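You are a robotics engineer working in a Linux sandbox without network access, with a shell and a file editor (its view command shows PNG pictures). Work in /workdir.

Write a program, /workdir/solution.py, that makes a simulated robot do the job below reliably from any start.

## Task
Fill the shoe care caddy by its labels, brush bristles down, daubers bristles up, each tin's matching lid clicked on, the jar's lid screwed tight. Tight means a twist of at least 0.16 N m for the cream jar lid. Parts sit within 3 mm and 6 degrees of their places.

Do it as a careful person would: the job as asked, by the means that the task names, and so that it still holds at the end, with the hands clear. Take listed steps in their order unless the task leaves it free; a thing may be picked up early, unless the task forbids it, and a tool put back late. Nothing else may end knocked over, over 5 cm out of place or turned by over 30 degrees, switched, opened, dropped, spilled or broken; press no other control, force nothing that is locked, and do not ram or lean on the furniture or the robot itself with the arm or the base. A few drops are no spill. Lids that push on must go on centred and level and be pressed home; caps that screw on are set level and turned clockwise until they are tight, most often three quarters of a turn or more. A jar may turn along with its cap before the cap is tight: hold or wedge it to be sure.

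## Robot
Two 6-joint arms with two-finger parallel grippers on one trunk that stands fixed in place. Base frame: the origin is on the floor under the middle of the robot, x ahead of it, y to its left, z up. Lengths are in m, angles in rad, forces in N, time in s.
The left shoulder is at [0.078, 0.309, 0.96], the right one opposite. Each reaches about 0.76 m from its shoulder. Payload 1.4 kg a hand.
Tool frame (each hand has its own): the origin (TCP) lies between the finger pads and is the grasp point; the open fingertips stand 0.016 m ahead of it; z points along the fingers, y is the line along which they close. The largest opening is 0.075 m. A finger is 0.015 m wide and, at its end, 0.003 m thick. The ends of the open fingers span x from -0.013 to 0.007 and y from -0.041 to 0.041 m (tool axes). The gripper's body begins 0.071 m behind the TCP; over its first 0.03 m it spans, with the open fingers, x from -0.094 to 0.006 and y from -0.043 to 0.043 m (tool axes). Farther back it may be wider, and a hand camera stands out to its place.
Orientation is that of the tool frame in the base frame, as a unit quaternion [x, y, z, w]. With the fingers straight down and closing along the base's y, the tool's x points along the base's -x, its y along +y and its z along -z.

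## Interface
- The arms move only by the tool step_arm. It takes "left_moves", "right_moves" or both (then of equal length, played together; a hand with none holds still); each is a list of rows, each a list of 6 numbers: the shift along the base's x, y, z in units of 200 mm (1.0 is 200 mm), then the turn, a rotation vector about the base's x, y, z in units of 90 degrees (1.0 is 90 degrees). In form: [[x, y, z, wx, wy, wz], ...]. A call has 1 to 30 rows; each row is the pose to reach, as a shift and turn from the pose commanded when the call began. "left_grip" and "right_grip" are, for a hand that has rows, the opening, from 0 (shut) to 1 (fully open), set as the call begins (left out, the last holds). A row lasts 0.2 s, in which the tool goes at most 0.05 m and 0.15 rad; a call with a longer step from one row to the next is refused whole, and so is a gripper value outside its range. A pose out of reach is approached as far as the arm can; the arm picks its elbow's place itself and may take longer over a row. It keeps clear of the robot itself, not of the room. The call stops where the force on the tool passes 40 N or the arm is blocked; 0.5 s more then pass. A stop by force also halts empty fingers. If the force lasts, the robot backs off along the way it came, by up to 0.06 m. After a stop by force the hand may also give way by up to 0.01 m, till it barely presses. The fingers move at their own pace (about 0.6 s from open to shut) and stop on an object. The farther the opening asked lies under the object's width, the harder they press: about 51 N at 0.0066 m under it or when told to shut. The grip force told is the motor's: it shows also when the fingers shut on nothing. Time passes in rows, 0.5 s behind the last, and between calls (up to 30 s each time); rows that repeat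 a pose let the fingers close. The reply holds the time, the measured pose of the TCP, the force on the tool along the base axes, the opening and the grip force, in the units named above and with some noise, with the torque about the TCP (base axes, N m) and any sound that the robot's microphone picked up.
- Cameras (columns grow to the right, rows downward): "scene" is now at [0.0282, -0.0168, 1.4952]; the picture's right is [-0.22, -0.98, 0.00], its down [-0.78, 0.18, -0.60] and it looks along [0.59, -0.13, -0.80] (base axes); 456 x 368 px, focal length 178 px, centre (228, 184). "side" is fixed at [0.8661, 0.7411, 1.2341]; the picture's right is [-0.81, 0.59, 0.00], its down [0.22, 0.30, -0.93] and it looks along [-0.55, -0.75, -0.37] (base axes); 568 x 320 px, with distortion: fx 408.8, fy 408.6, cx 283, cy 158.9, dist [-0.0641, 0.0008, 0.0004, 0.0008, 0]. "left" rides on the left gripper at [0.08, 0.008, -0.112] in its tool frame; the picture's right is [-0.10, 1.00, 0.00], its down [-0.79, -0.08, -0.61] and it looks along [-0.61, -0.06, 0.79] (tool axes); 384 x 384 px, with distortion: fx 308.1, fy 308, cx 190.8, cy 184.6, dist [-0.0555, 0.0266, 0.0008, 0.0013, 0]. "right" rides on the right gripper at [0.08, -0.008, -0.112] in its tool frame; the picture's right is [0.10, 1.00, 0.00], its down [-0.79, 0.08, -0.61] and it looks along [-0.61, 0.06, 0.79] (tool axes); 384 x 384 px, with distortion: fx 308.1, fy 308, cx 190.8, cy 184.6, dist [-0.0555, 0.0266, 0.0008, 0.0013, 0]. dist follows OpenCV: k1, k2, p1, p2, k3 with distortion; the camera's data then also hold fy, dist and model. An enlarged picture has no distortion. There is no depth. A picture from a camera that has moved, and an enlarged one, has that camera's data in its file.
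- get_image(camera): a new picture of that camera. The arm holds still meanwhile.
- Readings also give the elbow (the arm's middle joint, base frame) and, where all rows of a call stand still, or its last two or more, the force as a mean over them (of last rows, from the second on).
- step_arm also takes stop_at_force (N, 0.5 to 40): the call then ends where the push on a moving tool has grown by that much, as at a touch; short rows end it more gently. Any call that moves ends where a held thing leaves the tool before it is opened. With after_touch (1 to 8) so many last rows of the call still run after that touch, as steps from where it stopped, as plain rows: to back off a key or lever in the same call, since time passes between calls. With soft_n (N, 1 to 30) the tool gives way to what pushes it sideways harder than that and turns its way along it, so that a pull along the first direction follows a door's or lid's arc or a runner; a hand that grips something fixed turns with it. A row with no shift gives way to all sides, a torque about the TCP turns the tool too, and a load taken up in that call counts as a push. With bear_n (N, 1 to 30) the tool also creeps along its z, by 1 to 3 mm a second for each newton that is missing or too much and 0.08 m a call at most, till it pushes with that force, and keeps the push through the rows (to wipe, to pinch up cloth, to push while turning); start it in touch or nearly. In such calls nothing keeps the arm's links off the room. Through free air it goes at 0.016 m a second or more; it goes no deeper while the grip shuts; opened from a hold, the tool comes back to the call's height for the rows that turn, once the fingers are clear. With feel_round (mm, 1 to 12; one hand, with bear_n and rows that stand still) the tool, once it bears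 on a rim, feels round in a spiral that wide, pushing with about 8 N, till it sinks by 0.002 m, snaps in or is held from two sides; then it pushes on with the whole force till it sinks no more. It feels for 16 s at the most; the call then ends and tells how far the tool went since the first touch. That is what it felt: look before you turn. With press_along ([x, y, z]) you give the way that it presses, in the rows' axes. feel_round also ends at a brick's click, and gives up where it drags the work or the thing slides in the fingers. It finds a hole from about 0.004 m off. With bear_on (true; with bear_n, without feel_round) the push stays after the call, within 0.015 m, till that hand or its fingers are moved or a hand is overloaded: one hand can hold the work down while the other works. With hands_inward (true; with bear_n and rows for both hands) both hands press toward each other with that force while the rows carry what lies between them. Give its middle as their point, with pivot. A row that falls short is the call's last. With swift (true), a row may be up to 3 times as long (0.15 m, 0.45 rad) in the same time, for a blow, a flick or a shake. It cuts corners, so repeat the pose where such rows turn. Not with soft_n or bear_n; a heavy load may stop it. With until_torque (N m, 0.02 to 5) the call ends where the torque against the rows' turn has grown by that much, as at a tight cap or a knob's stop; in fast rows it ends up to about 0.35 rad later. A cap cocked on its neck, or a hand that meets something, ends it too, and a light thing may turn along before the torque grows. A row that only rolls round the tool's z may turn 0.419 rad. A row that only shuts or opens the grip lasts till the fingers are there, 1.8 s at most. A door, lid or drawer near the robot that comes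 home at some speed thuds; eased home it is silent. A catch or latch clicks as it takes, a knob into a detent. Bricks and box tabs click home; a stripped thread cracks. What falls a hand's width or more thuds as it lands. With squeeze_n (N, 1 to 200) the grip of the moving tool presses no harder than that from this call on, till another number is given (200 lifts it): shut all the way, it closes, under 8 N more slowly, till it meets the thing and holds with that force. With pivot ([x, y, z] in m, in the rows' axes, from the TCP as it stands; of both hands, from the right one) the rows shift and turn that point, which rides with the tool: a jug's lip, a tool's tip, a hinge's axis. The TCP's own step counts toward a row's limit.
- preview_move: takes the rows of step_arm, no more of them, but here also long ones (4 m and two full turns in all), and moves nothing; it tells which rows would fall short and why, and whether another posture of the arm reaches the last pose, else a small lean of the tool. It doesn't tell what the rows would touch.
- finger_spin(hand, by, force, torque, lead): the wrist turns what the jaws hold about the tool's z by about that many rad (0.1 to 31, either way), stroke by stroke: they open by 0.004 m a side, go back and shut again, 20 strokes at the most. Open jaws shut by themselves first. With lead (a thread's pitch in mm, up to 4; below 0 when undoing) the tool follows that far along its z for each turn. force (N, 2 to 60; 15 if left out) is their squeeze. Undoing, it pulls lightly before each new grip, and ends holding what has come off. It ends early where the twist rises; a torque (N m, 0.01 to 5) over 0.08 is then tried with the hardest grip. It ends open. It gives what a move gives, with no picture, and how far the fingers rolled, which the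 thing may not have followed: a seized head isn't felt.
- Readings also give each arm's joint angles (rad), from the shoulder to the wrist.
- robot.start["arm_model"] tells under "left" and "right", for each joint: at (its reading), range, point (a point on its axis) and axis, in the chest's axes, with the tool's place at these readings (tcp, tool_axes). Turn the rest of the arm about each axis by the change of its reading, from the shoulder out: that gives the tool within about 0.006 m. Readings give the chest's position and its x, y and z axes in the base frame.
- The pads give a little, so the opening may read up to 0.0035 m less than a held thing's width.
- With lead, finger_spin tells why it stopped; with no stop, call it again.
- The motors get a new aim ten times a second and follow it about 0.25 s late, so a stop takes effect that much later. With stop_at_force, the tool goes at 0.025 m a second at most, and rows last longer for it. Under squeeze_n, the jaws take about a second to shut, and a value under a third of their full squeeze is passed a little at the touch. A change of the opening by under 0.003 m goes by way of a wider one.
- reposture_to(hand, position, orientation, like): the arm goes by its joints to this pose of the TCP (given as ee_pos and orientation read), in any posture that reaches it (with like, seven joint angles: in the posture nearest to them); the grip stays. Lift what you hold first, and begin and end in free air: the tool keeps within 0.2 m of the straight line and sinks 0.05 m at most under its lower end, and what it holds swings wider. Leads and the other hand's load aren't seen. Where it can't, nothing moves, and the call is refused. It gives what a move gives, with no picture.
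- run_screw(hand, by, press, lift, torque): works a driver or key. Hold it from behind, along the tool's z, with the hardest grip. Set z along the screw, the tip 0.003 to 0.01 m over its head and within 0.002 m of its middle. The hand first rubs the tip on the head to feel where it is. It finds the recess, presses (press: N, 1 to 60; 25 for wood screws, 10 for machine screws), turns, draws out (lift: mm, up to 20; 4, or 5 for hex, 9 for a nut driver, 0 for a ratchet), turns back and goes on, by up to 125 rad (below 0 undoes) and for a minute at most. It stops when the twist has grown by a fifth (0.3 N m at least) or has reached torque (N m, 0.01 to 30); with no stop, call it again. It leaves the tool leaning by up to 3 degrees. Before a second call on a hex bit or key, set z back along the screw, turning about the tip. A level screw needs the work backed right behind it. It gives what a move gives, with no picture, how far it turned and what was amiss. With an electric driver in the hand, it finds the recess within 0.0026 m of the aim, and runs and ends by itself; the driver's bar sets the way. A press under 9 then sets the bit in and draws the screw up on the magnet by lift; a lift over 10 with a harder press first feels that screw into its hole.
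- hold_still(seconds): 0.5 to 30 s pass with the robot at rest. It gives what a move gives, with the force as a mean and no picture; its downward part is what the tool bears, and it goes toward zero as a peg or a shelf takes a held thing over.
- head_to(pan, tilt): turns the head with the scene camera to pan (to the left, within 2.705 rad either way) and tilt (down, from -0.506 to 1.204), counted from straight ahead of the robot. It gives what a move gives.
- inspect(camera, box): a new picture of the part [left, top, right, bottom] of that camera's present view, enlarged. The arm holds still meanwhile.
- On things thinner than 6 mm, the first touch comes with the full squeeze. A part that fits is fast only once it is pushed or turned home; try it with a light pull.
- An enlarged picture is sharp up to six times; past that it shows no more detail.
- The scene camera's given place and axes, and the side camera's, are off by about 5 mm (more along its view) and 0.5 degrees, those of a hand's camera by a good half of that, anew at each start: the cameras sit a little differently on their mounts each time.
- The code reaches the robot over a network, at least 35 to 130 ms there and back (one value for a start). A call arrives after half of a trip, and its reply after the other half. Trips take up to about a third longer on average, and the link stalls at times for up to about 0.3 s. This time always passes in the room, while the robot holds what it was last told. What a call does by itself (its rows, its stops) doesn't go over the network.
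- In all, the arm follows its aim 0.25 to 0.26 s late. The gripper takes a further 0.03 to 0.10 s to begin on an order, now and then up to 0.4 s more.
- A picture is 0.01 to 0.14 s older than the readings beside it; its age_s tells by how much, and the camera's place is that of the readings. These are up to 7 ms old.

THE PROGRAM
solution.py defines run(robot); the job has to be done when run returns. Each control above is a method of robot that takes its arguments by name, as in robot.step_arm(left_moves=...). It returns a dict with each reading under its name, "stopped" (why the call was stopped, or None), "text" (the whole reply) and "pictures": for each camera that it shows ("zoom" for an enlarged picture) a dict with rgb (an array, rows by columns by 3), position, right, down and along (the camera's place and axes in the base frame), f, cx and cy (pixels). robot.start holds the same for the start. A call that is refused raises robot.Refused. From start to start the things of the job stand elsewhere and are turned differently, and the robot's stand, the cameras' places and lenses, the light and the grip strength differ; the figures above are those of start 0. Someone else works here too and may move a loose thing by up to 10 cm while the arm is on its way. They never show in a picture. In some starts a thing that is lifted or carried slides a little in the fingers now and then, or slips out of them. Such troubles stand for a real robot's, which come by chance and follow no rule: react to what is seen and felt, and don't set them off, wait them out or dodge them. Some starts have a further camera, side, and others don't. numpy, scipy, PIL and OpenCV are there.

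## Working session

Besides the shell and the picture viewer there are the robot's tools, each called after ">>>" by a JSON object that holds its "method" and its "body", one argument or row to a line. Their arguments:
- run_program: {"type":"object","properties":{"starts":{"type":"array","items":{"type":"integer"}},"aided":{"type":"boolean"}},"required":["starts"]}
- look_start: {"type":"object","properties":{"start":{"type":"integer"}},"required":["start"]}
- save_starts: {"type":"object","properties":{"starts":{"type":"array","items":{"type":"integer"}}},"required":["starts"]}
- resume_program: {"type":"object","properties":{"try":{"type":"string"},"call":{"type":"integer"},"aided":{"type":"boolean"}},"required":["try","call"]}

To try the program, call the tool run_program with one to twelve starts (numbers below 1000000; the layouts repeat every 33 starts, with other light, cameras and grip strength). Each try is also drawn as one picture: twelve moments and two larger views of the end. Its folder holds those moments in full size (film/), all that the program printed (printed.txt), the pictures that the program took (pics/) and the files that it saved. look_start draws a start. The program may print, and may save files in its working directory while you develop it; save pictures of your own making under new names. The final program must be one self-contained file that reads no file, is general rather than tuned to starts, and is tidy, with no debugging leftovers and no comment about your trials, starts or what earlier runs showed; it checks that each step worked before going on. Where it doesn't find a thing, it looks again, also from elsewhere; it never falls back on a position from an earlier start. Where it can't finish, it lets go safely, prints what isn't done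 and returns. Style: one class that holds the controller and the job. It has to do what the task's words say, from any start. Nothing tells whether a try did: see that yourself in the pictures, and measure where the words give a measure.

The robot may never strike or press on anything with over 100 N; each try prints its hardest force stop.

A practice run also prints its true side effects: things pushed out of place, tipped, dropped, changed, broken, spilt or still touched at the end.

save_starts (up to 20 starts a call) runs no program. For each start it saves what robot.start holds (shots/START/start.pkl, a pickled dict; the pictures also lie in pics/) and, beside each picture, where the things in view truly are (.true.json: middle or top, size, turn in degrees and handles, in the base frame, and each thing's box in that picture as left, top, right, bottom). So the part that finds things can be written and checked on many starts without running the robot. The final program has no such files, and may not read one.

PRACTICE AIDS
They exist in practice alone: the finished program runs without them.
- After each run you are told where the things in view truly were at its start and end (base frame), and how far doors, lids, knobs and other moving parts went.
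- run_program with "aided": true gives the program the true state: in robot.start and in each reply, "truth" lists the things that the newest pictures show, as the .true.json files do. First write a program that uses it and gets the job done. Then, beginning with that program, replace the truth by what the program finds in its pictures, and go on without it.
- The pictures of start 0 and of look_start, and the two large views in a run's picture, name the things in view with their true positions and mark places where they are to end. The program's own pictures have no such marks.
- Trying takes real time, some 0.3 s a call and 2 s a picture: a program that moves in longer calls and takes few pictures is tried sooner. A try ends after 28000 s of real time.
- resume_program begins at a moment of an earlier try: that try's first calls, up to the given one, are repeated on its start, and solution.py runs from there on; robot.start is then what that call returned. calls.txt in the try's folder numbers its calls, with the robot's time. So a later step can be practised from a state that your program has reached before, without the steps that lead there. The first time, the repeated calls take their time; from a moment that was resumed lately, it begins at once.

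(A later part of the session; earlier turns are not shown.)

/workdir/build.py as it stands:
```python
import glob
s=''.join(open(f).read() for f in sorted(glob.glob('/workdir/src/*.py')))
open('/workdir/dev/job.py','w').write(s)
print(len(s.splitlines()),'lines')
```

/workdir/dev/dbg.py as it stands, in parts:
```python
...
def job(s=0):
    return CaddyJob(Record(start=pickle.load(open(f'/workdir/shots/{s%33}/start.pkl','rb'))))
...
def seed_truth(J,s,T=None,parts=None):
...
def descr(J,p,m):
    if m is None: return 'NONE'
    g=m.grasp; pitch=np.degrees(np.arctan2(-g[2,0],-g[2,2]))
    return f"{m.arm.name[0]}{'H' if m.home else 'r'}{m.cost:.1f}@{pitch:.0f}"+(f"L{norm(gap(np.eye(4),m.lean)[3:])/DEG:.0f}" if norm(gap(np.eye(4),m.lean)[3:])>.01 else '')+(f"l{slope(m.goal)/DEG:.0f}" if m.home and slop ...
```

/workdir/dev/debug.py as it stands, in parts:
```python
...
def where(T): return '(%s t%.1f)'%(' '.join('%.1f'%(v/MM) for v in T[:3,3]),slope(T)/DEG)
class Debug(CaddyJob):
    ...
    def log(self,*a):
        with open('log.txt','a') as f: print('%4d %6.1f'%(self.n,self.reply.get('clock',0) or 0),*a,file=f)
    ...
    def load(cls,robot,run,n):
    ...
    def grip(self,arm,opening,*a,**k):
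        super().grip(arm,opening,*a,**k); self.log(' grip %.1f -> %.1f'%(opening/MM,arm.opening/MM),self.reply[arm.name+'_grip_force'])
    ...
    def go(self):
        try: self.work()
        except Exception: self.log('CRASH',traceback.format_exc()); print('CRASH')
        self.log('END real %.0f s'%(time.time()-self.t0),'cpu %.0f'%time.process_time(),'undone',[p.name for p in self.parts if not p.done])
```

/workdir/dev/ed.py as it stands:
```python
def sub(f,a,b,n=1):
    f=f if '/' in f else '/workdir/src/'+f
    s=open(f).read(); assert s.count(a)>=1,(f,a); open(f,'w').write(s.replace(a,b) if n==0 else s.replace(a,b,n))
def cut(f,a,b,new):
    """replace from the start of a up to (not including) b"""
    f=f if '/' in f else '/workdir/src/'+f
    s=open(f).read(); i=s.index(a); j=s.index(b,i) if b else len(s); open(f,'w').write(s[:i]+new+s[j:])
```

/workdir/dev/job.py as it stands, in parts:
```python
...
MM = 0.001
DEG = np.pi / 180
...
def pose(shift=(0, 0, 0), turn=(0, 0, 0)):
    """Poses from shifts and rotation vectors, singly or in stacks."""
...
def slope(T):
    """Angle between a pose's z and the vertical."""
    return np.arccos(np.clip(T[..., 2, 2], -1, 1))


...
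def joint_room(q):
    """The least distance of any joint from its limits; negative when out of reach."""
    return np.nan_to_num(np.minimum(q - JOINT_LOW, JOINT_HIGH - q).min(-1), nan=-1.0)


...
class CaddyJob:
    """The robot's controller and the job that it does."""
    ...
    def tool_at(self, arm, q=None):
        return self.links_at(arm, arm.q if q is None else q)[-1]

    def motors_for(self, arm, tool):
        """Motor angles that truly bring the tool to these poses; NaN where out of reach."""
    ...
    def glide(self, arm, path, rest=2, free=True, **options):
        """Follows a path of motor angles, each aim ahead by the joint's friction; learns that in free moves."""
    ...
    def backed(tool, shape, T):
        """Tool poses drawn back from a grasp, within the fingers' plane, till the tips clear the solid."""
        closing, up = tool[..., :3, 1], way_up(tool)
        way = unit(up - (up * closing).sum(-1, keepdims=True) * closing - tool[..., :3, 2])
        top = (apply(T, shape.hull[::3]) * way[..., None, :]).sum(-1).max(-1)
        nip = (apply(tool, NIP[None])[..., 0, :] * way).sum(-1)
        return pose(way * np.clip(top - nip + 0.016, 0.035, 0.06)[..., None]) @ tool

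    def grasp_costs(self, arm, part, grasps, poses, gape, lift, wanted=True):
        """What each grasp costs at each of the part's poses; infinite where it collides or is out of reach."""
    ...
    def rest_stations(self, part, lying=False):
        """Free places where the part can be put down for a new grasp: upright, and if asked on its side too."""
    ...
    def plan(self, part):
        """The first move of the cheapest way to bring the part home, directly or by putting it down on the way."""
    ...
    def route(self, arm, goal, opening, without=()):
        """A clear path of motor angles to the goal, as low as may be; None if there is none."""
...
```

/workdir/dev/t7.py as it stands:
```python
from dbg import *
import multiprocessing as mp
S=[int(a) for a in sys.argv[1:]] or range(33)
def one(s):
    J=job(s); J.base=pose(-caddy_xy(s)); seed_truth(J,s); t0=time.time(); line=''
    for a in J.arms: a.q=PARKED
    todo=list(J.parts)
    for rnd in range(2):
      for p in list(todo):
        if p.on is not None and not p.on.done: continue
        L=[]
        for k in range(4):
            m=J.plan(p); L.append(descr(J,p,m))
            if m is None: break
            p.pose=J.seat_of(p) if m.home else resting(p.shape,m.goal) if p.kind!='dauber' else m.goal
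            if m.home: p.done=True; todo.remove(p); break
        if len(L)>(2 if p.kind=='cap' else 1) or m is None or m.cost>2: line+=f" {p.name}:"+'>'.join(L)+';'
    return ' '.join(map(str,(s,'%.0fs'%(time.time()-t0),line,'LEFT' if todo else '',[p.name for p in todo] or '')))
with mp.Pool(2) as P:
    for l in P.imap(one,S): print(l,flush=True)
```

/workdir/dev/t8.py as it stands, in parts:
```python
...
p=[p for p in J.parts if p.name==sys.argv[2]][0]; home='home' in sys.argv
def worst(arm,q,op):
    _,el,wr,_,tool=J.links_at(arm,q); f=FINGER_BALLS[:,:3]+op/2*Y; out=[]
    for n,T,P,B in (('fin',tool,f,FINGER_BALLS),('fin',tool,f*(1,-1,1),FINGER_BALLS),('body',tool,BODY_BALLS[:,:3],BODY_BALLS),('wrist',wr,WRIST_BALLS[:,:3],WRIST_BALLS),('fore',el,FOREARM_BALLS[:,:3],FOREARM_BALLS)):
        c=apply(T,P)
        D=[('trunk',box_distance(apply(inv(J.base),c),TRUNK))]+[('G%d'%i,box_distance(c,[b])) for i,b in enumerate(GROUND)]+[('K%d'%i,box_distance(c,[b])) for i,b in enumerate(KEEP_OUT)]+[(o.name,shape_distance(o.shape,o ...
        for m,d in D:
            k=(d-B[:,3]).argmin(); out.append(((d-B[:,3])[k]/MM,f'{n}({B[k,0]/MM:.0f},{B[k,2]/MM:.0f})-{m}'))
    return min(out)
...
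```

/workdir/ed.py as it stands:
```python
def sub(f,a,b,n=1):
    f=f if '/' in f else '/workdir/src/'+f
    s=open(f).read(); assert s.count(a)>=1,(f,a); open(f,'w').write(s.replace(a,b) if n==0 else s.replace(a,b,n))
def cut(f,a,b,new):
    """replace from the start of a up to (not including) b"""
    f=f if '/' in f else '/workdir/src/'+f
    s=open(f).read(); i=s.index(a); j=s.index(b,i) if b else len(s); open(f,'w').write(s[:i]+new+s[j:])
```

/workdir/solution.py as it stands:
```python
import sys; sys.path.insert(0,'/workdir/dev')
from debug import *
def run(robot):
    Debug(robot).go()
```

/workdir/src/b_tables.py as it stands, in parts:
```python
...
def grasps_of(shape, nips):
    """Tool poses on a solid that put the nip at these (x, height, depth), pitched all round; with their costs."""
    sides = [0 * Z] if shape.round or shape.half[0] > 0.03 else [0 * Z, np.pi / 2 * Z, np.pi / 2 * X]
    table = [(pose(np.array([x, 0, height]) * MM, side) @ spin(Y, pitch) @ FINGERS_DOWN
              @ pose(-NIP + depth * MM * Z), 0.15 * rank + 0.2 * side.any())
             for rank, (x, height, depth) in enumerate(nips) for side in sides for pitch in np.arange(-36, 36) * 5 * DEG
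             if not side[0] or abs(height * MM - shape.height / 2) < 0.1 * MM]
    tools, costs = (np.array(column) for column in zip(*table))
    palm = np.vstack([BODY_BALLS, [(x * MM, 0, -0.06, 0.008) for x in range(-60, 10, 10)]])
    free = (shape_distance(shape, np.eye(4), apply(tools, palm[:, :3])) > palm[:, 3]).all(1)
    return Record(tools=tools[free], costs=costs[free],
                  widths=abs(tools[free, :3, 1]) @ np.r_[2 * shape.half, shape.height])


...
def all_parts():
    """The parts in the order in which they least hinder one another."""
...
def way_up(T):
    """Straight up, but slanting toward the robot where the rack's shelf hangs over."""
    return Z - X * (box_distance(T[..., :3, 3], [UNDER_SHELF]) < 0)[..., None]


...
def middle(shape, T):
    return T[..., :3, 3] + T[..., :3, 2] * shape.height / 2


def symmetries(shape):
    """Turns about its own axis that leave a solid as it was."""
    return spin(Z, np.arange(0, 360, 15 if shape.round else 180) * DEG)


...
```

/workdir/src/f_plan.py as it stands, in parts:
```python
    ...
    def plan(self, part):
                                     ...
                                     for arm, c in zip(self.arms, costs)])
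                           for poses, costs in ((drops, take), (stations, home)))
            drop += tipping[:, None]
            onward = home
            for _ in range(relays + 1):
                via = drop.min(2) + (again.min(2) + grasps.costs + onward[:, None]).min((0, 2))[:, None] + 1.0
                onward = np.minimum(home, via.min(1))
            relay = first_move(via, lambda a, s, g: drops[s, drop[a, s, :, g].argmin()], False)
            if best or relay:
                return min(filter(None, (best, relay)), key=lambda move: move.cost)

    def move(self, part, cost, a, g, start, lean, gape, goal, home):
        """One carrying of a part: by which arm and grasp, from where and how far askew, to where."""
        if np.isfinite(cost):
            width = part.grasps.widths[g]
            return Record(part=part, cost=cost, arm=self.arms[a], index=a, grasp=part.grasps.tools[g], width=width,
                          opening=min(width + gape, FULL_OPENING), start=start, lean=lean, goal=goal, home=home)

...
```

```bash
cd /workdir/dev && cat > t34.py <<'E'
from dbg import *
exec(open('t8.py').read().split('poses=')[0].split('from dbg import *')[1])
m=J.plan(p); print(descr(J,p,m))
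for lean in (0,11,22,33,-11,-22,-33):
  axis=np.eye(3)[abs(p.pose[2,:3]).argmax()]; h=p.shape.height/2
  L=pose(h*Z,lean*DEG*axis)@pose(-h*Z)
  for arm in J.arms:
    starts=p.pose@symmetries(p.shape)@L
    c=J.grasp_costs(arm,p,p.grasps,starts,0.016+0.025*abs(lean)*DEG,p.lift)
    if np.isfinite(c).any():
      k,g=np.unravel_index(c.argmin(),c.shape); t=starts[k]@p.grasps.tools[g]; op=p.grasps.widths[g]+0.016+0.025*abs(lean)*DEG
      Q=[J.motors_for(arm,x) for x in (t,J.backed(t,p.shape,starts[k]),pose(.015*way_up(t))@t)]
      print(lean,arm.name[0],'%.1f'%c.min(),'w%.0f pitch %.0f yaw %.0f'%(p.grasps.widths[g]/MM,np.degrees(np.arcsin(-t[2,0])),-np.degrees(np.arctan2(t[0,1],t[1,1]))),*['%.1f %s'%worst(arm,q,op) for q in Q],Q[0]/DEG)
E
python t34.py 21 'suede block'; python t34.py 13 'suede block'
```

```text
rr16.9@130L33(-100,-293,t90)
-22 l 2.7 w36 pitch 40 yaw -10 -1.7 fin(-91,-57)-K1 13.5 fin(-91,-57)-K1 5.1 fin(-91,-57)-K1 [ 44.77  66.63  53.03  25.61 111.51  28.03]
-22 r 2.7 w36 pitch 40 yaw -10 -1.7 fin(-91,-57)-K1 13.5 fin(-91,-57)-K1 5.1 fin(-91,-57)-K1 [ 29.23  44.26  96.62   5.93 114.    32.04]
-33 l 1.0 w36 pitch 40 yaw 1 1.1 body(80,-112)-G4 11.4 fin(1,-23)-G5 9.3 fin(-91,-57)-K1 [ 45.85  74.02  38.34  37.61 117.99  39.26]
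-33 r 0.5 w36 pitch 40 yaw 1 1.1 body(80,-112)-G4 11.4 fin(1,-23)-G5 9.3 fin(-91,-57)-K1 [ 27.2   43.41 100.31  -0.73 106.49  20.69]
lr8.1@130(-115,72,t90)
0 l 1.0 w36 pitch 40 yaw -5 -0.1 fin(-89,-68)-K1 14.1 fin(-91,-57)-K1 5.4 fin(-91,-57)-K1 [ 22.65  62.12  63.71  15.41 101.23  13.74]
-11 l 1.7 w36 pitch 40 yaw 6 -1.0 fin(-89,-68)-K1 13.1 fin(-91,-57)-K1 4.4 fin(-91,-57)-K1 [ 24.23  64.46  58.52  20.93 108.89  24.09]
```

```bash
cd /workdir/dev && cat > t35.py <<'E'
from dbg import *
exec(open('t8.py').read().split('poses=')[0].split('from dbg import *')[1])
st=J.rest_stations(p,True)[:,None]@symmetries(p.shape)
print(len(st), np.unique((st[:,0,:2,3]/MM/30).round()*30,axis=0).tolist())
g=586
G=Record(tools=p.grasps.tools[g:g+1],widths=p.grasps.widths[g:g+1])
for arm in J.arms:
    c=J.grasp_costs(arm,p,G,st,0.014,p.lift)[...,0].min(1)
    print(arm.name,[(tuple((middle(p.shape,st[k,0])[:2]/MM).round()),round(slope(st[k,0])/DEG),round(c[k],1)) for k in np.argsort(c)[:8]])
E
python t35.py 21 'suede block' | sed 's/np.float64//g'
```

```text
113 [[-150.0, -60.0], [-150.0, 60.0], [-120.0, -330.0], [-120.0, -300.0], [-120.0, -180.0], [-120.0, -120.0], [-120.0, -90.0], [-120.0, -60.0], [-120.0, -30.0], [-120.0, 0.0], [-120.0, 30.0], [-120.0, 60.0], [-120.0, 90.0], [-120.0, 120.0], [-120.0, 180.0], [-120.0, 300.0], [-120.0, 330.0], [-90.0, -330.0], [-90.0, -300.0], [-90.0, 300.0], [-90.0, 330.0]]
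left [(((-127.0), (60.0)), 90, (0.3)), (((-100.0), (320.0)), 90, (0.4)), (((-127.0), (60.0)), 90, (0.7)), (((-127.0), (-60.0)), 90, (1.2)), (((-127.0), (-60.0)), 90, (1.3)), (((-100.0), (-310.0)), 0, (inf)), (((-100.0), (-310.0)), 0, (inf)), (((-100.0), (-310.0)), 0, (inf))]
right [(((-127.0), (60.0)), 90, (0.3)), (((-100.0), (-310.0)), 90, (0.3)), (((-127.0), (-60.0)), 90, (0.4)), (((-100.0), (-310.0)), 90, (0.4)), (((-127.0), (60.0)), 90, (0.7)), (((-100.0), (320.0)), 90, (1.3)), (((-100.0), (-310.0)), 0, (inf)), (((-100.0), (-310.0)), 0, (inf))]
```

```bash
cd /workdir && cp dev/job.py solution.py
```

```text
(no output)
```

>>> {"method": "run_program", "body": {
  "starts": [120,128,130,131]
}}

```text
start 120: the program ran to its end; ended at 946 s after 534 calls; force stops 0; side effects: none; picture: runs/048_start120/film.png
truly, at the start (base frame, m): black wax tin middle [0.236, 0.129, 0.775], turned -48.0 degrees; brown wax tin middle [0.361, 0.19, 0.775], turned 73.0 degrees; red wax tin middle [0.44, 0.155, 0.775], turned -90.0 degrees; shoe cream jar middle [0.45, 0.245, 0.787], turned -90.0 degrees; horsehair brush middle [0.365, -0.377, 0.779], turned -85.0 degrees; suede block middle [0.536, -0.1, 0.763], turned -122.0 degrees; black dauber middle [0.419, 0.091, 0.811], turned -75.0 degrees; white dauber middle [0.33, 0.09, 0.811], turned -90.0 degrees; black wax lid middle [0.445, -0.335, 0.769], turned -90.0 degrees; brown wax lid middle [0.228, -0.335, 0.768], turned 43.0 degrees; red wax lid middle [0.313, -0.524, 0.765], turned -69.0 degrees; cream jar lid middle [0.229, 0.329, 0.764], turned -47.0 degrees; shoe care caddy middle [0.385, -0.1, 0.782], turned -90.0 degrees; shoe care work board middle [0.365, -0.1, 0.768],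 turned -90.0 degrees; lower side post middle [0.634, 0.092, 0.832], turned -88.0 degrees; lower side post middle [0.641, -0.15, 0.832], turned -88.0 degrees
truly, at the end (base frame, m): black wax tin middle [0.35, 0.011, 0.785], turned 164.0 degrees; brown wax tin middle [0.349, -0.063, 0.785], turned 28.0 degrees; red wax tin middle [0.35, -0.138, 0.785], turned -43.0 degrees; shoe cream jar middle [0.349, -0.211, 0.797], turned 133.0 degrees; horsehair brush middle [0.449, -0.019, 0.789], turned 90.0 degrees; suede block middle [0.536, -0.1, 0.763], turned -122.0 degrees; black dauber middle [0.451, -0.174, 0.821], turned -106.0 degrees; white dauber middle [0.452, -0.224, 0.821], turned -165.0 degrees; black wax lid middle [0.35, 0.011, 0.794], turned -1.0 degrees; brown wax lid middle [0.349, -0.063, 0.794], turned 144.0 degrees; red wax lid middle [0.35, -0.138, 0.794], turned 50.0 degrees; cream jar lid middle [0.349, -0.211, 0.819], turned 24.0 degrees; spray trigger middle [0.622, -0.512, 0.948], turned to -0.0 degrees (shut 0.0, open 20.0)
truly, parts that move: spray trigger turns from 0 (shut) to 20 (open) degrees: -0 at the start, -0 to -0 on the way, -0 at the end
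Not done: suede block.

start 128: the program ran to its end; ended at 1008 s after 563 calls; force stops 0; side effects: none; picture: runs/048_start128/film.png
truly, at the start (base frame, m): black wax tin middle [0.301, 0.017, 0.775], turned -165.0 degrees; brown wax tin middle [0.407, 0.23, 0.77], turned -96.0 degrees; red wax tin middle [0.503, 0.036, 0.775], turned -6.0 degrees; shoe cream jar middle [0.515, 0.267, 0.772], turned -7.0 degrees; horsehair brush middle [0.48, -0.515, 0.779], turned 0.0 degrees; suede block middle [0.295, -0.596, 0.778], turned -9.0 degrees; black dauber middle [0.445, -0.01, 0.811], turned -90.0 degrees; white dauber middle [0.38, -0.01, 0.811], turned -90.0 degrees; black wax lid middle [0.472, -0.421, 0.769], turned -120.0 degrees; brown wax lid middle [0.283, -0.401, 0.769], turned -17.0 degrees; red wax lid middle [0.311, -0.497, 0.769], turned 120.0 degrees; cream jar lid middle [0.267, 0.14, 0.764], turned 80.0 degrees; shoe care work board middle [0.415, -0.2, 0.768], turned -90.0 degrees; shoe care caddy middle [0.435, -0.2, 0.782], turned -90.0 degrees; loose side post middle [0.711, -0.155, 0.926], turned -112.0 degrees; lower side post middle [0.691, -0.25, 0.832], turned -88.0 degrees
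truly, at the end (base frame, m): black wax tin middle [0.399, -0.09, 0.785], turned -104.0 degrees; brown wax tin middle [0.398, -0.163, 0.785], turned 104.0 degrees; red wax tin middle [0.399, -0.237, 0.785], turned -38.0 degrees; shoe cream jar middle [0.4, -0.311, 0.797], turned 102.0 degrees; horsehair brush middle [0.499, -0.118, 0.789], turned 90.0 degrees; suede block middle [0.5, -0.221, 0.788], turned 90.0 degrees; black dauber middle [0.501, -0.274, 0.821], turned -135.0 degrees; white dauber middle [0.501, -0.324, 0.821], turned -121.0 degrees; black wax lid middle [0.399, -0.09, 0.794], turned -45.0 degrees; brown wax lid middle [0.398, -0.163, 0.794], turned 57.0 degrees; red wax lid middle [0.399, -0.237, 0.794], turned 167.0 degrees; cream jar lid middle [0.4, -0.311, 0.819], turned 96.0 degrees
truly, parts that move: spray trigger turns from 0 (shut) to 20 (open) degrees: -0 at the start, -0 to -0 on the way, -0 at the end
The caddy is filled and all lids are on.

start 130: the program ran to its end; ended at 948 s after 518 calls; force stops 0; side effects: none; picture: runs/048_start130/film.png
truly, at the start (base frame, m): black wax tin middle [0.355, 0.269, 0.775], turned 158.0 degrees; brown wax tin middle [0.376, 0.374, 0.771], turned 96.0 degrees; red wax tin middle [0.502, 0.25, 0.775], turned -6.0 degrees; shoe cream jar middle [0.479, 0.419, 0.772], turned 2.0 degrees; horsehair brush middle [0.47, -0.411, 0.779], turned -133.0 degrees; suede block middle [0.287, -0.139, 0.778], turned -96.0 degrees; black dauber middle [0.42, 0.175, 0.811], turned -81.0 degrees; white dauber middle [0.38, 0.14, 0.811], turned -90.0 degrees; black wax lid middle [0.495, -0.285, 0.769], turned -90.0 degrees; brown wax lid middle [0.349, -0.288, 0.769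], turned -23.0 degrees; red wax lid middle [0.289, -0.426, 0.769], turned 93.0 degrees; cream jar lid middle [0.271, 0.292, 0.765], turned 96.0 degrees; shoe care work board middle [0.415, -0.05, 0.768], turned -90.0 degrees; shoe care caddy middle [0.435, -0.05, 0.782], turned -90.0 degrees; loose side post middle [0.711, -0.005, 0.926], turned -112.0 degrees; lower side post middle [0.684, 0.142, 0.832], turned -88.0 degrees
truly, at the end (base frame, m): black wax tin middle [0.399, 0.061, 0.785], turned 129.0 degrees; brown wax tin middle [0.398, -0.014, 0.785], turned -35.0 degrees; red wax tin middle [0.399, -0.088, 0.785], turned -52.0 degrees; shoe cream jar middle [0.399, -0.162, 0.797], turned -82.0 degrees; horsehair brush middle [0.5, 0.034, 0.789], turned -90.0 degrees; suede block middle [0.5, -0.071, 0.788], turned -90.0 degrees; black dauber middle [0.501, -0.124, 0.821], turned -126.0 degrees; white dauber middle [0.501, -0.174, 0.821], turned -165.0 degrees; black wax lid middle [0.399, 0.061, 0.794], turned 134.0 degrees; brown wax lid middle [0.398, -0.014, 0.794], turned 36.0 degrees; red wax lid middle [0.399, -0.088, 0.794], turned 169.0 degrees; cream jar lid middle [0.399, -0.162, 0.819], turned 68.0 degrees; measuring jug middle [0.1, -0.88, 0.872], turned 110.0 degrees
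truly, parts that move: spray trigger turns from 0 (shut) to 20 (open) degrees: -0 at the start, -0 to -0 on the way, -0 at the end
The caddy is filled and all lids are on.

start 131: the program ran to its end; ended at 967 s after 553 calls; force stops 0; side effects: none; picture: runs/048_start131/film.png
truly, at the start (base frame, m): black wax tin middle [0.339, 0.096, 0.775], turned 158.0 degrees; brown wax tin middle [0.465, 0.195, 0.775], turned -90.0 degrees; red wax tin middle [0.54, 0.105, 0.775], turned -90.0 degrees; shoe cream jar middle [0.554, 0.17, 0.787], turned 95.0 degrees; horsehair brush middle [0.53, -0.465, 0.779], turned 0.0 degrees; suede block middle [0.313, -0.265, 0.767], turned -104.0 degrees; black dauber middle [0.495, 0.04, 0.811], turned -90.0 degrees; white dauber middle [0.43, 0.04, 0.811], turned -90.0 degrees; black wax lid middle [0.529, -0.353, 0.769], turned 93.0 degrees; brown wax lid middle [0.338, -0.365, 0.769], turned 44.0 degrees; red wax lid middle [0.409, -0.502, 0.769], turned 155.0 degrees; cream jar lid middle [0.348, 0.221, 0.769], turned -55.0 degrees; shoe care work board middle [0.465, -0.15, 0.768], turned -90.0 degrees; shoe care caddy middle [0.485, -0.15, 0.782], turned -90.0 degrees
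truly, at the end (base frame, m): black wax tin middle [0.448, -0.039, 0.785], turned 148.0 degrees; brown wax tin middle [0.449, -0.113, 0.785], turned -121.0 degrees; red wax tin middle [0.449, -0.188, 0.785], turned -73.0 degrees; shoe cream jar middle [0.45, -0.26, 0.797], turned 39.0 degrees; horsehair brush middle [0.549, -0.066, 0.789], turned 90.0 degrees; suede block middle [0.55, -0.17, 0.788], turned 90.0 degrees; black dauber middle [0.551, -0.224, 0.821], turned -105.0 degrees; white dauber middle [0.551, -0.274, 0.821], turned -122.0 degrees; black wax lid middle [0.448, -0.039, 0.794], turned 126.0 degrees; brown wax lid middle [0.449, -0.113, 0.794], turned 90.0 degrees; red wax lid middle [0.449, -0.188, 0.794], turned -159.0 degrees; cream jar lid middle [0.45, -0.26, 0.819], turned 9.0 degrees
The caddy is filled and all lids are on.
```

```bash
cd /workdir && cp dev/job.py bak/solution_048.py && ls runs/047_start21/state*.pkl | head -3 && cd dev && cat > t36.py <<'E'
from debug import *
import glob
d=pickle.load(open('/workdir/runs/047_start21/state35.pkl','rb'))
J=CaddyJob.__new__(CaddyJob); vars(J).update(d); s=21
p=J.parts[0]; print(p.pose)
src=open('t8.py').read(); exec(src[src.index('def worst'):src.index('poses=')])
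src=open('t34.py').read(); exec(src[src.index('m=J.plan'):])
J2=job(21); seed_truth(J2,21); print(J2.parts[0].pose)
E
python t36.py
```

```text
runs/047_start21/state131.pkl
runs/047_start21/state171.pkl
runs/047_start21/state193.pkl
[[ 0.84  0.01 -0.54  0.16]
 [-0.54  0.02 -0.84  0.01]
 [ 0.    1.    0.02  0.  ]
 [ 0.    0.    0.    1.  ]]
NONE
[[ 0.53 -0.    0.85  0.14]
 [ 0.85  0.   -0.53  0.01]
 [-0.    1.    0.    0.  ]
 [ 0.    0.    0.    1.  ]]
```

```bash
cd /workdir/dev && cat >> t36.py <<'E'
for lean in (33,22,-22,-33):
  L=pose(17*MM*Z,lean*DEG*Y)@pose(-17*MM*Z)
  for P in p.pose@symmetries(p.shape)@L:
    for g,G in enumerate(p.grasps.tools):
        t=P@G; pitch=np.degrees(np.arcsin(-t[2,0])); yaw=-np.degrees(np.arctan2(t[0,1],t[1,1]))
        if t[2,2]<0 and abs(t[2,1])<.3 and 37<pitch<46 and abs(yaw)<15 and p.grasps.costs[g]>.55:
            arm=J.arms[1]; op=p.grasps.widths[g]+.03
            Q=[J.motors_for(arm,x) for x in (t,J.backed(t,p.shape,P),pose(.015*way_up(t))@t)]
            print(lean,g,'w%.0f pitch %.0f yaw %.0f'%(p.grasps.widths[g]/MM,pitch,yaw),t[:3,3]/MM,*['%.1f %s'%worst(arm,q,op) for q in Q])
print(len(p.grasps.costs),len(all_parts()[0].grasps.costs))
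E
python t36.py | tail -n +10
```

```text
936 936
```

```bash
cd /workdir/dev && cat >> t36.py <<'E'
T=p.grasps.tools
for g in range(len(T)):
    if abs(T[g,2,1])>.9 and p.grasps.costs[g]>.75: print(g,T[g,:3,2].round(2),end=';')
E
python t36.py | tail -n 1 | cut -c1-1500
```

```text
864 [ 0. -1.  0.];865 [ 0.09 -1.    0.  ];866 [ 0.17 -0.98  0.  ];867 [ 0.26 -0.97  0.  ];868 [ 0.34 -0.94  0.  ];869 [ 0.42 -0.91  0.  ];870 [ 0.5  -0.87  0.  ];871 [ 0.57 -0.82  0.  ];872 [ 0.64 -0.77  0.  ];873 [ 0.71 -0.71  0.  ];874 [ 0.77 -0.64  0.  ];875 [ 0.82 -0.57  0.  ];876 [ 0.87 -0.5   0.  ];877 [ 0.91 -0.42  0.  ];878 [ 0.94 -0.34  0.  ];879 [ 0.97 -0.26  0.  ];880 [ 0.98 -0.17  0.  ];881 [ 1.   -0.09  0.  ];882 [ 1.  0. -0.];883 [ 1.    0.09 -0.  ];884 [ 0.98  0.17 -0.  ];885 [ 0.97  0.26 -0.  ];886 [ 0.94  0.34 -0.  ];887 [ 0.91  0.42 -0.  ];888 [ 0.87  0.5  -0.  ];889 [ 0.82  0.57 -0.  ];890 [ 0.77  0.64 -0.  ];891 [ 0.71  0.71 -0.  ];892 [ 0.64  0.77 -0.  ];893 [ 0.57  0.82 -0.  ];894 [ 0.5   0.87 -0.  ];895 [ 0.42  0.91 -0.  ];896 [ 0.34  0.94 -0.  ];897 [ 0.26  0.97 -0.  ];898 [ 0.17  0.98 -0.  ];899 [ 0.09  1.   -0.  ];900 [ 0.  1. -0.];901 [-0.09  1.   -0.  ];902 [-0.17  0.98 -0.  ];903 [-0.26  0.97 -0.  ];904 [-0.34  0.94 -0.  ];905 [-0.42  0.91 -0.  ];906 [-0.5   0.87 -0.  ];907 [-0.57  0.82 -0.  ];908 [-0.64  0.77 -0.  ];909 [-0.71  0.71 -0.  ];910 [-0.77  0.64 -0.  ];911 [-0.82  0.57 -0.  ];912 [-0.87  0.5  -0.  ];913 [-0.91  0.42 -0.  ];914 [-0.94  0.34 -0.  ];915 [-0.97  0.26 -0.  ];916 [-0.98  0.17 -0.  ];917 [-1.    0.09 -0.  ];918 [-1.  0. -0.];919 [-1.   -0.09  0.  ];920 [-0.98 -0.17  0.  ];921 [-0.97 -0.26  0.  ];922 [-0.94 -0.34  0.  ];923 [-0.91 -0.42  0.  ];924 [-0.87 -0.5   0.  ];925 [-0.82 -0.57  0.  ];926 [-0.77 -0.64  0.  ];927 [-0.71 -
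```

```bash
cd /workdir && python - <<'E'
from ed import *
sub('b_tables.py',"""    sides = [0 * Z] if shape.round or shape.half[0] > 0.03 else [0 * Z, np.pi / 2 * Z, np.pi / 2 * X]""","""    sides = np.pi / 2 * np.array([0 * Z] if shape.round or shape.half[0] > 0.03 else [0 * Z, Z, X, -X])""")
E
python build.py; cd dev; sed -i 's/^p=J.parts\[0\]; print(p.pose)/p=J.parts[0]; q=all_parts()[0]; p.grasps=q.grasps; p.penalty=q.penalty/' t36.py; python t36.py | cut -c1-200 | head -12
```

```text
1875 lines
rr32.2@40L33(-144,60,t90)
22 l 6.7 w34 pitch 40 yaw -11 -3.1 fin(-89,-68)-K1 7.9 fin(-91,-57)-K1 -0.3 fin(-91,-57)-K1 [ 43.13  67.3   52.29  25.24 107.13  29.25]
22 r 6.6 w34 pitch 40 yaw -11 -3.1 fin(-89,-68)-K1 7.9 fin(-91,-57)-K1 -0.3 fin(-91,-57)-K1 [ 28.47  46.73  92.9    9.48 113.48  31.85]
33 l 0.8 w34 pitch 39 yaw 0 1.6 fin(-91,-57)-K1 13.4 fin(1,-23)-G5 8.0 fin(-91,-57)-K1 [ 44.43  72.92  40.08  36.48 113.72  40.43]
33 r 0.5 w34 pitch 39 yaw 0 1.6 fin(-91,-57)-K1 13.4 fin(1,-23)-G5 8.0 fin(-91,-57)-K1 [ 26.75  44.77  97.39   3.06 106.16  20.68]
-22 l 6.7 w34 pitch 40 yaw -11 -3.1 fin(-89,-68)-K1 7.9 fin(-91,-57)-K1 -0.3 fin(-91,-57)-K1 [ 43.13  67.3   52.29  25.24 107.13  29.25]
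-22 r 6.6 w34 pitch 40 yaw -11 -3.1 fin(-89,-68)-K1 7.9 fin(-91,-57)-K1 -0.3 fin(-91,-57)-K1 [ 28.47  46.73  92.9    9.48 113.48  31.85]
-33 l 0.8 w34 pitch 39 yaw 0 1.6 fin(-91,-57)-K1 13.4 fin(1,-23)-G5 8.0 fin(-91,-57)-K1 [ 44.43  72.92  40.08  36.48 113.72  40.43]
-33 r 0.5 w34 pitch 39 yaw 0 1.6 fin(-91,-57)-K1 13.4 fin(1,-23)-G5 8.0 fin(-91,-57)-K1 [ 26.75  44.77  97.39   3.06 106.16  20.68]
[[ 0.53 -0.    0.85  0.14]
 [ 0.85  0.   -0.53  0.01]
 [-0.    1.    0.    0.  ]
```

```bash
cd /workdir && python - <<'E'
from ed import *
sub('f_plan.py',"""            if best or relay:
                return min(filter(None, (best, relay)), key=lambda move: move.cost)
""","""            best = min(filter(None, (best, relay)), key=lambda move: move.cost, default=None)
            if best and best.cost < take.min() + home.min() + 6:
                break
        return best
""")
E
python build.py; cd dev; time python t36.py | cut -c1-200 | head -1;  time python t7.py 13 18 7 14
```

```text
1877 lines
rr8.6@40L33(-83,-310,t90)
13 35s  suede block:lr8.1@130(-115,72,t90)>rr2.9@-35(-100,-310,t0)>rH1.0@40;  
18 35s  suede block:rr7.0@130L22(-100,-293,t90)>rr2.4@50(-127,60,t0)>rH0.6@10;  
7 34s   
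14 48s  suede block:lH3.7@45; brush:rr4.0@10L10(-127,60,t0)>lH1.3@-10l10; cream jar:lr3.2@85(-127,-60,t12)>rH0.2@10;  
real	0m12.586s
user	0m12.283s
sys	0m0.358s

real	1m24.274s
user	2m28.739s
sys	0m2.650s
```

```bash
cd /workdir && cat >> dev/debug.py <<'E'
class Dropper(Debug):
    """Lets chosen parts fall in mid-carry, to try the recovery."""
    def choose(self,names):
        self.rng=np.random.default_rng(self.start_no+1000); self.to_drop=set(names); return self
    def follow(self,arm,goal,opening=None,without=()):
        p=arm.held
        if p and p.name in self.to_drop and joint_room(goal)>-.03:
            legs=self.route(arm,goal,arm.opening,without)
            if legs is not None and sum(map(len,legs))>5:
                self.to_drop.discard(p.name); path=np.vstack(legs); k=int(self.rng.integers(2,len(path)-1))
                self.glide(arm,path[:k],rest=0)
                self.glide(arm,path[k:k+3],rest=0,**{arm.name+'_grip':min(1,(arm.opening+.008)/FULL_OPENING)})
                self.log('FORCED drop',p.name,where(self.tool_at(arm)@arm.hold))
                self.grip(arm,0,rows=6); return False
        return super().follow(arm,goal,opening,without)
E
cat > solution.py <<'E'
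import sys; sys.path.insert(0,'/workdir/dev')
from debug import *
SETS=[['black lid','jar lid','white dauber'],['suede block','red lid','black dauber'],['brush','cream jar','brown lid']]
def run(robot):
    J=Dropper(robot); J.choose(SETS[J.start_no%3] if J.start_no%33!=21 else []).go()
E
cp solution.py dropwrap.py
```

```text
(no output)
```

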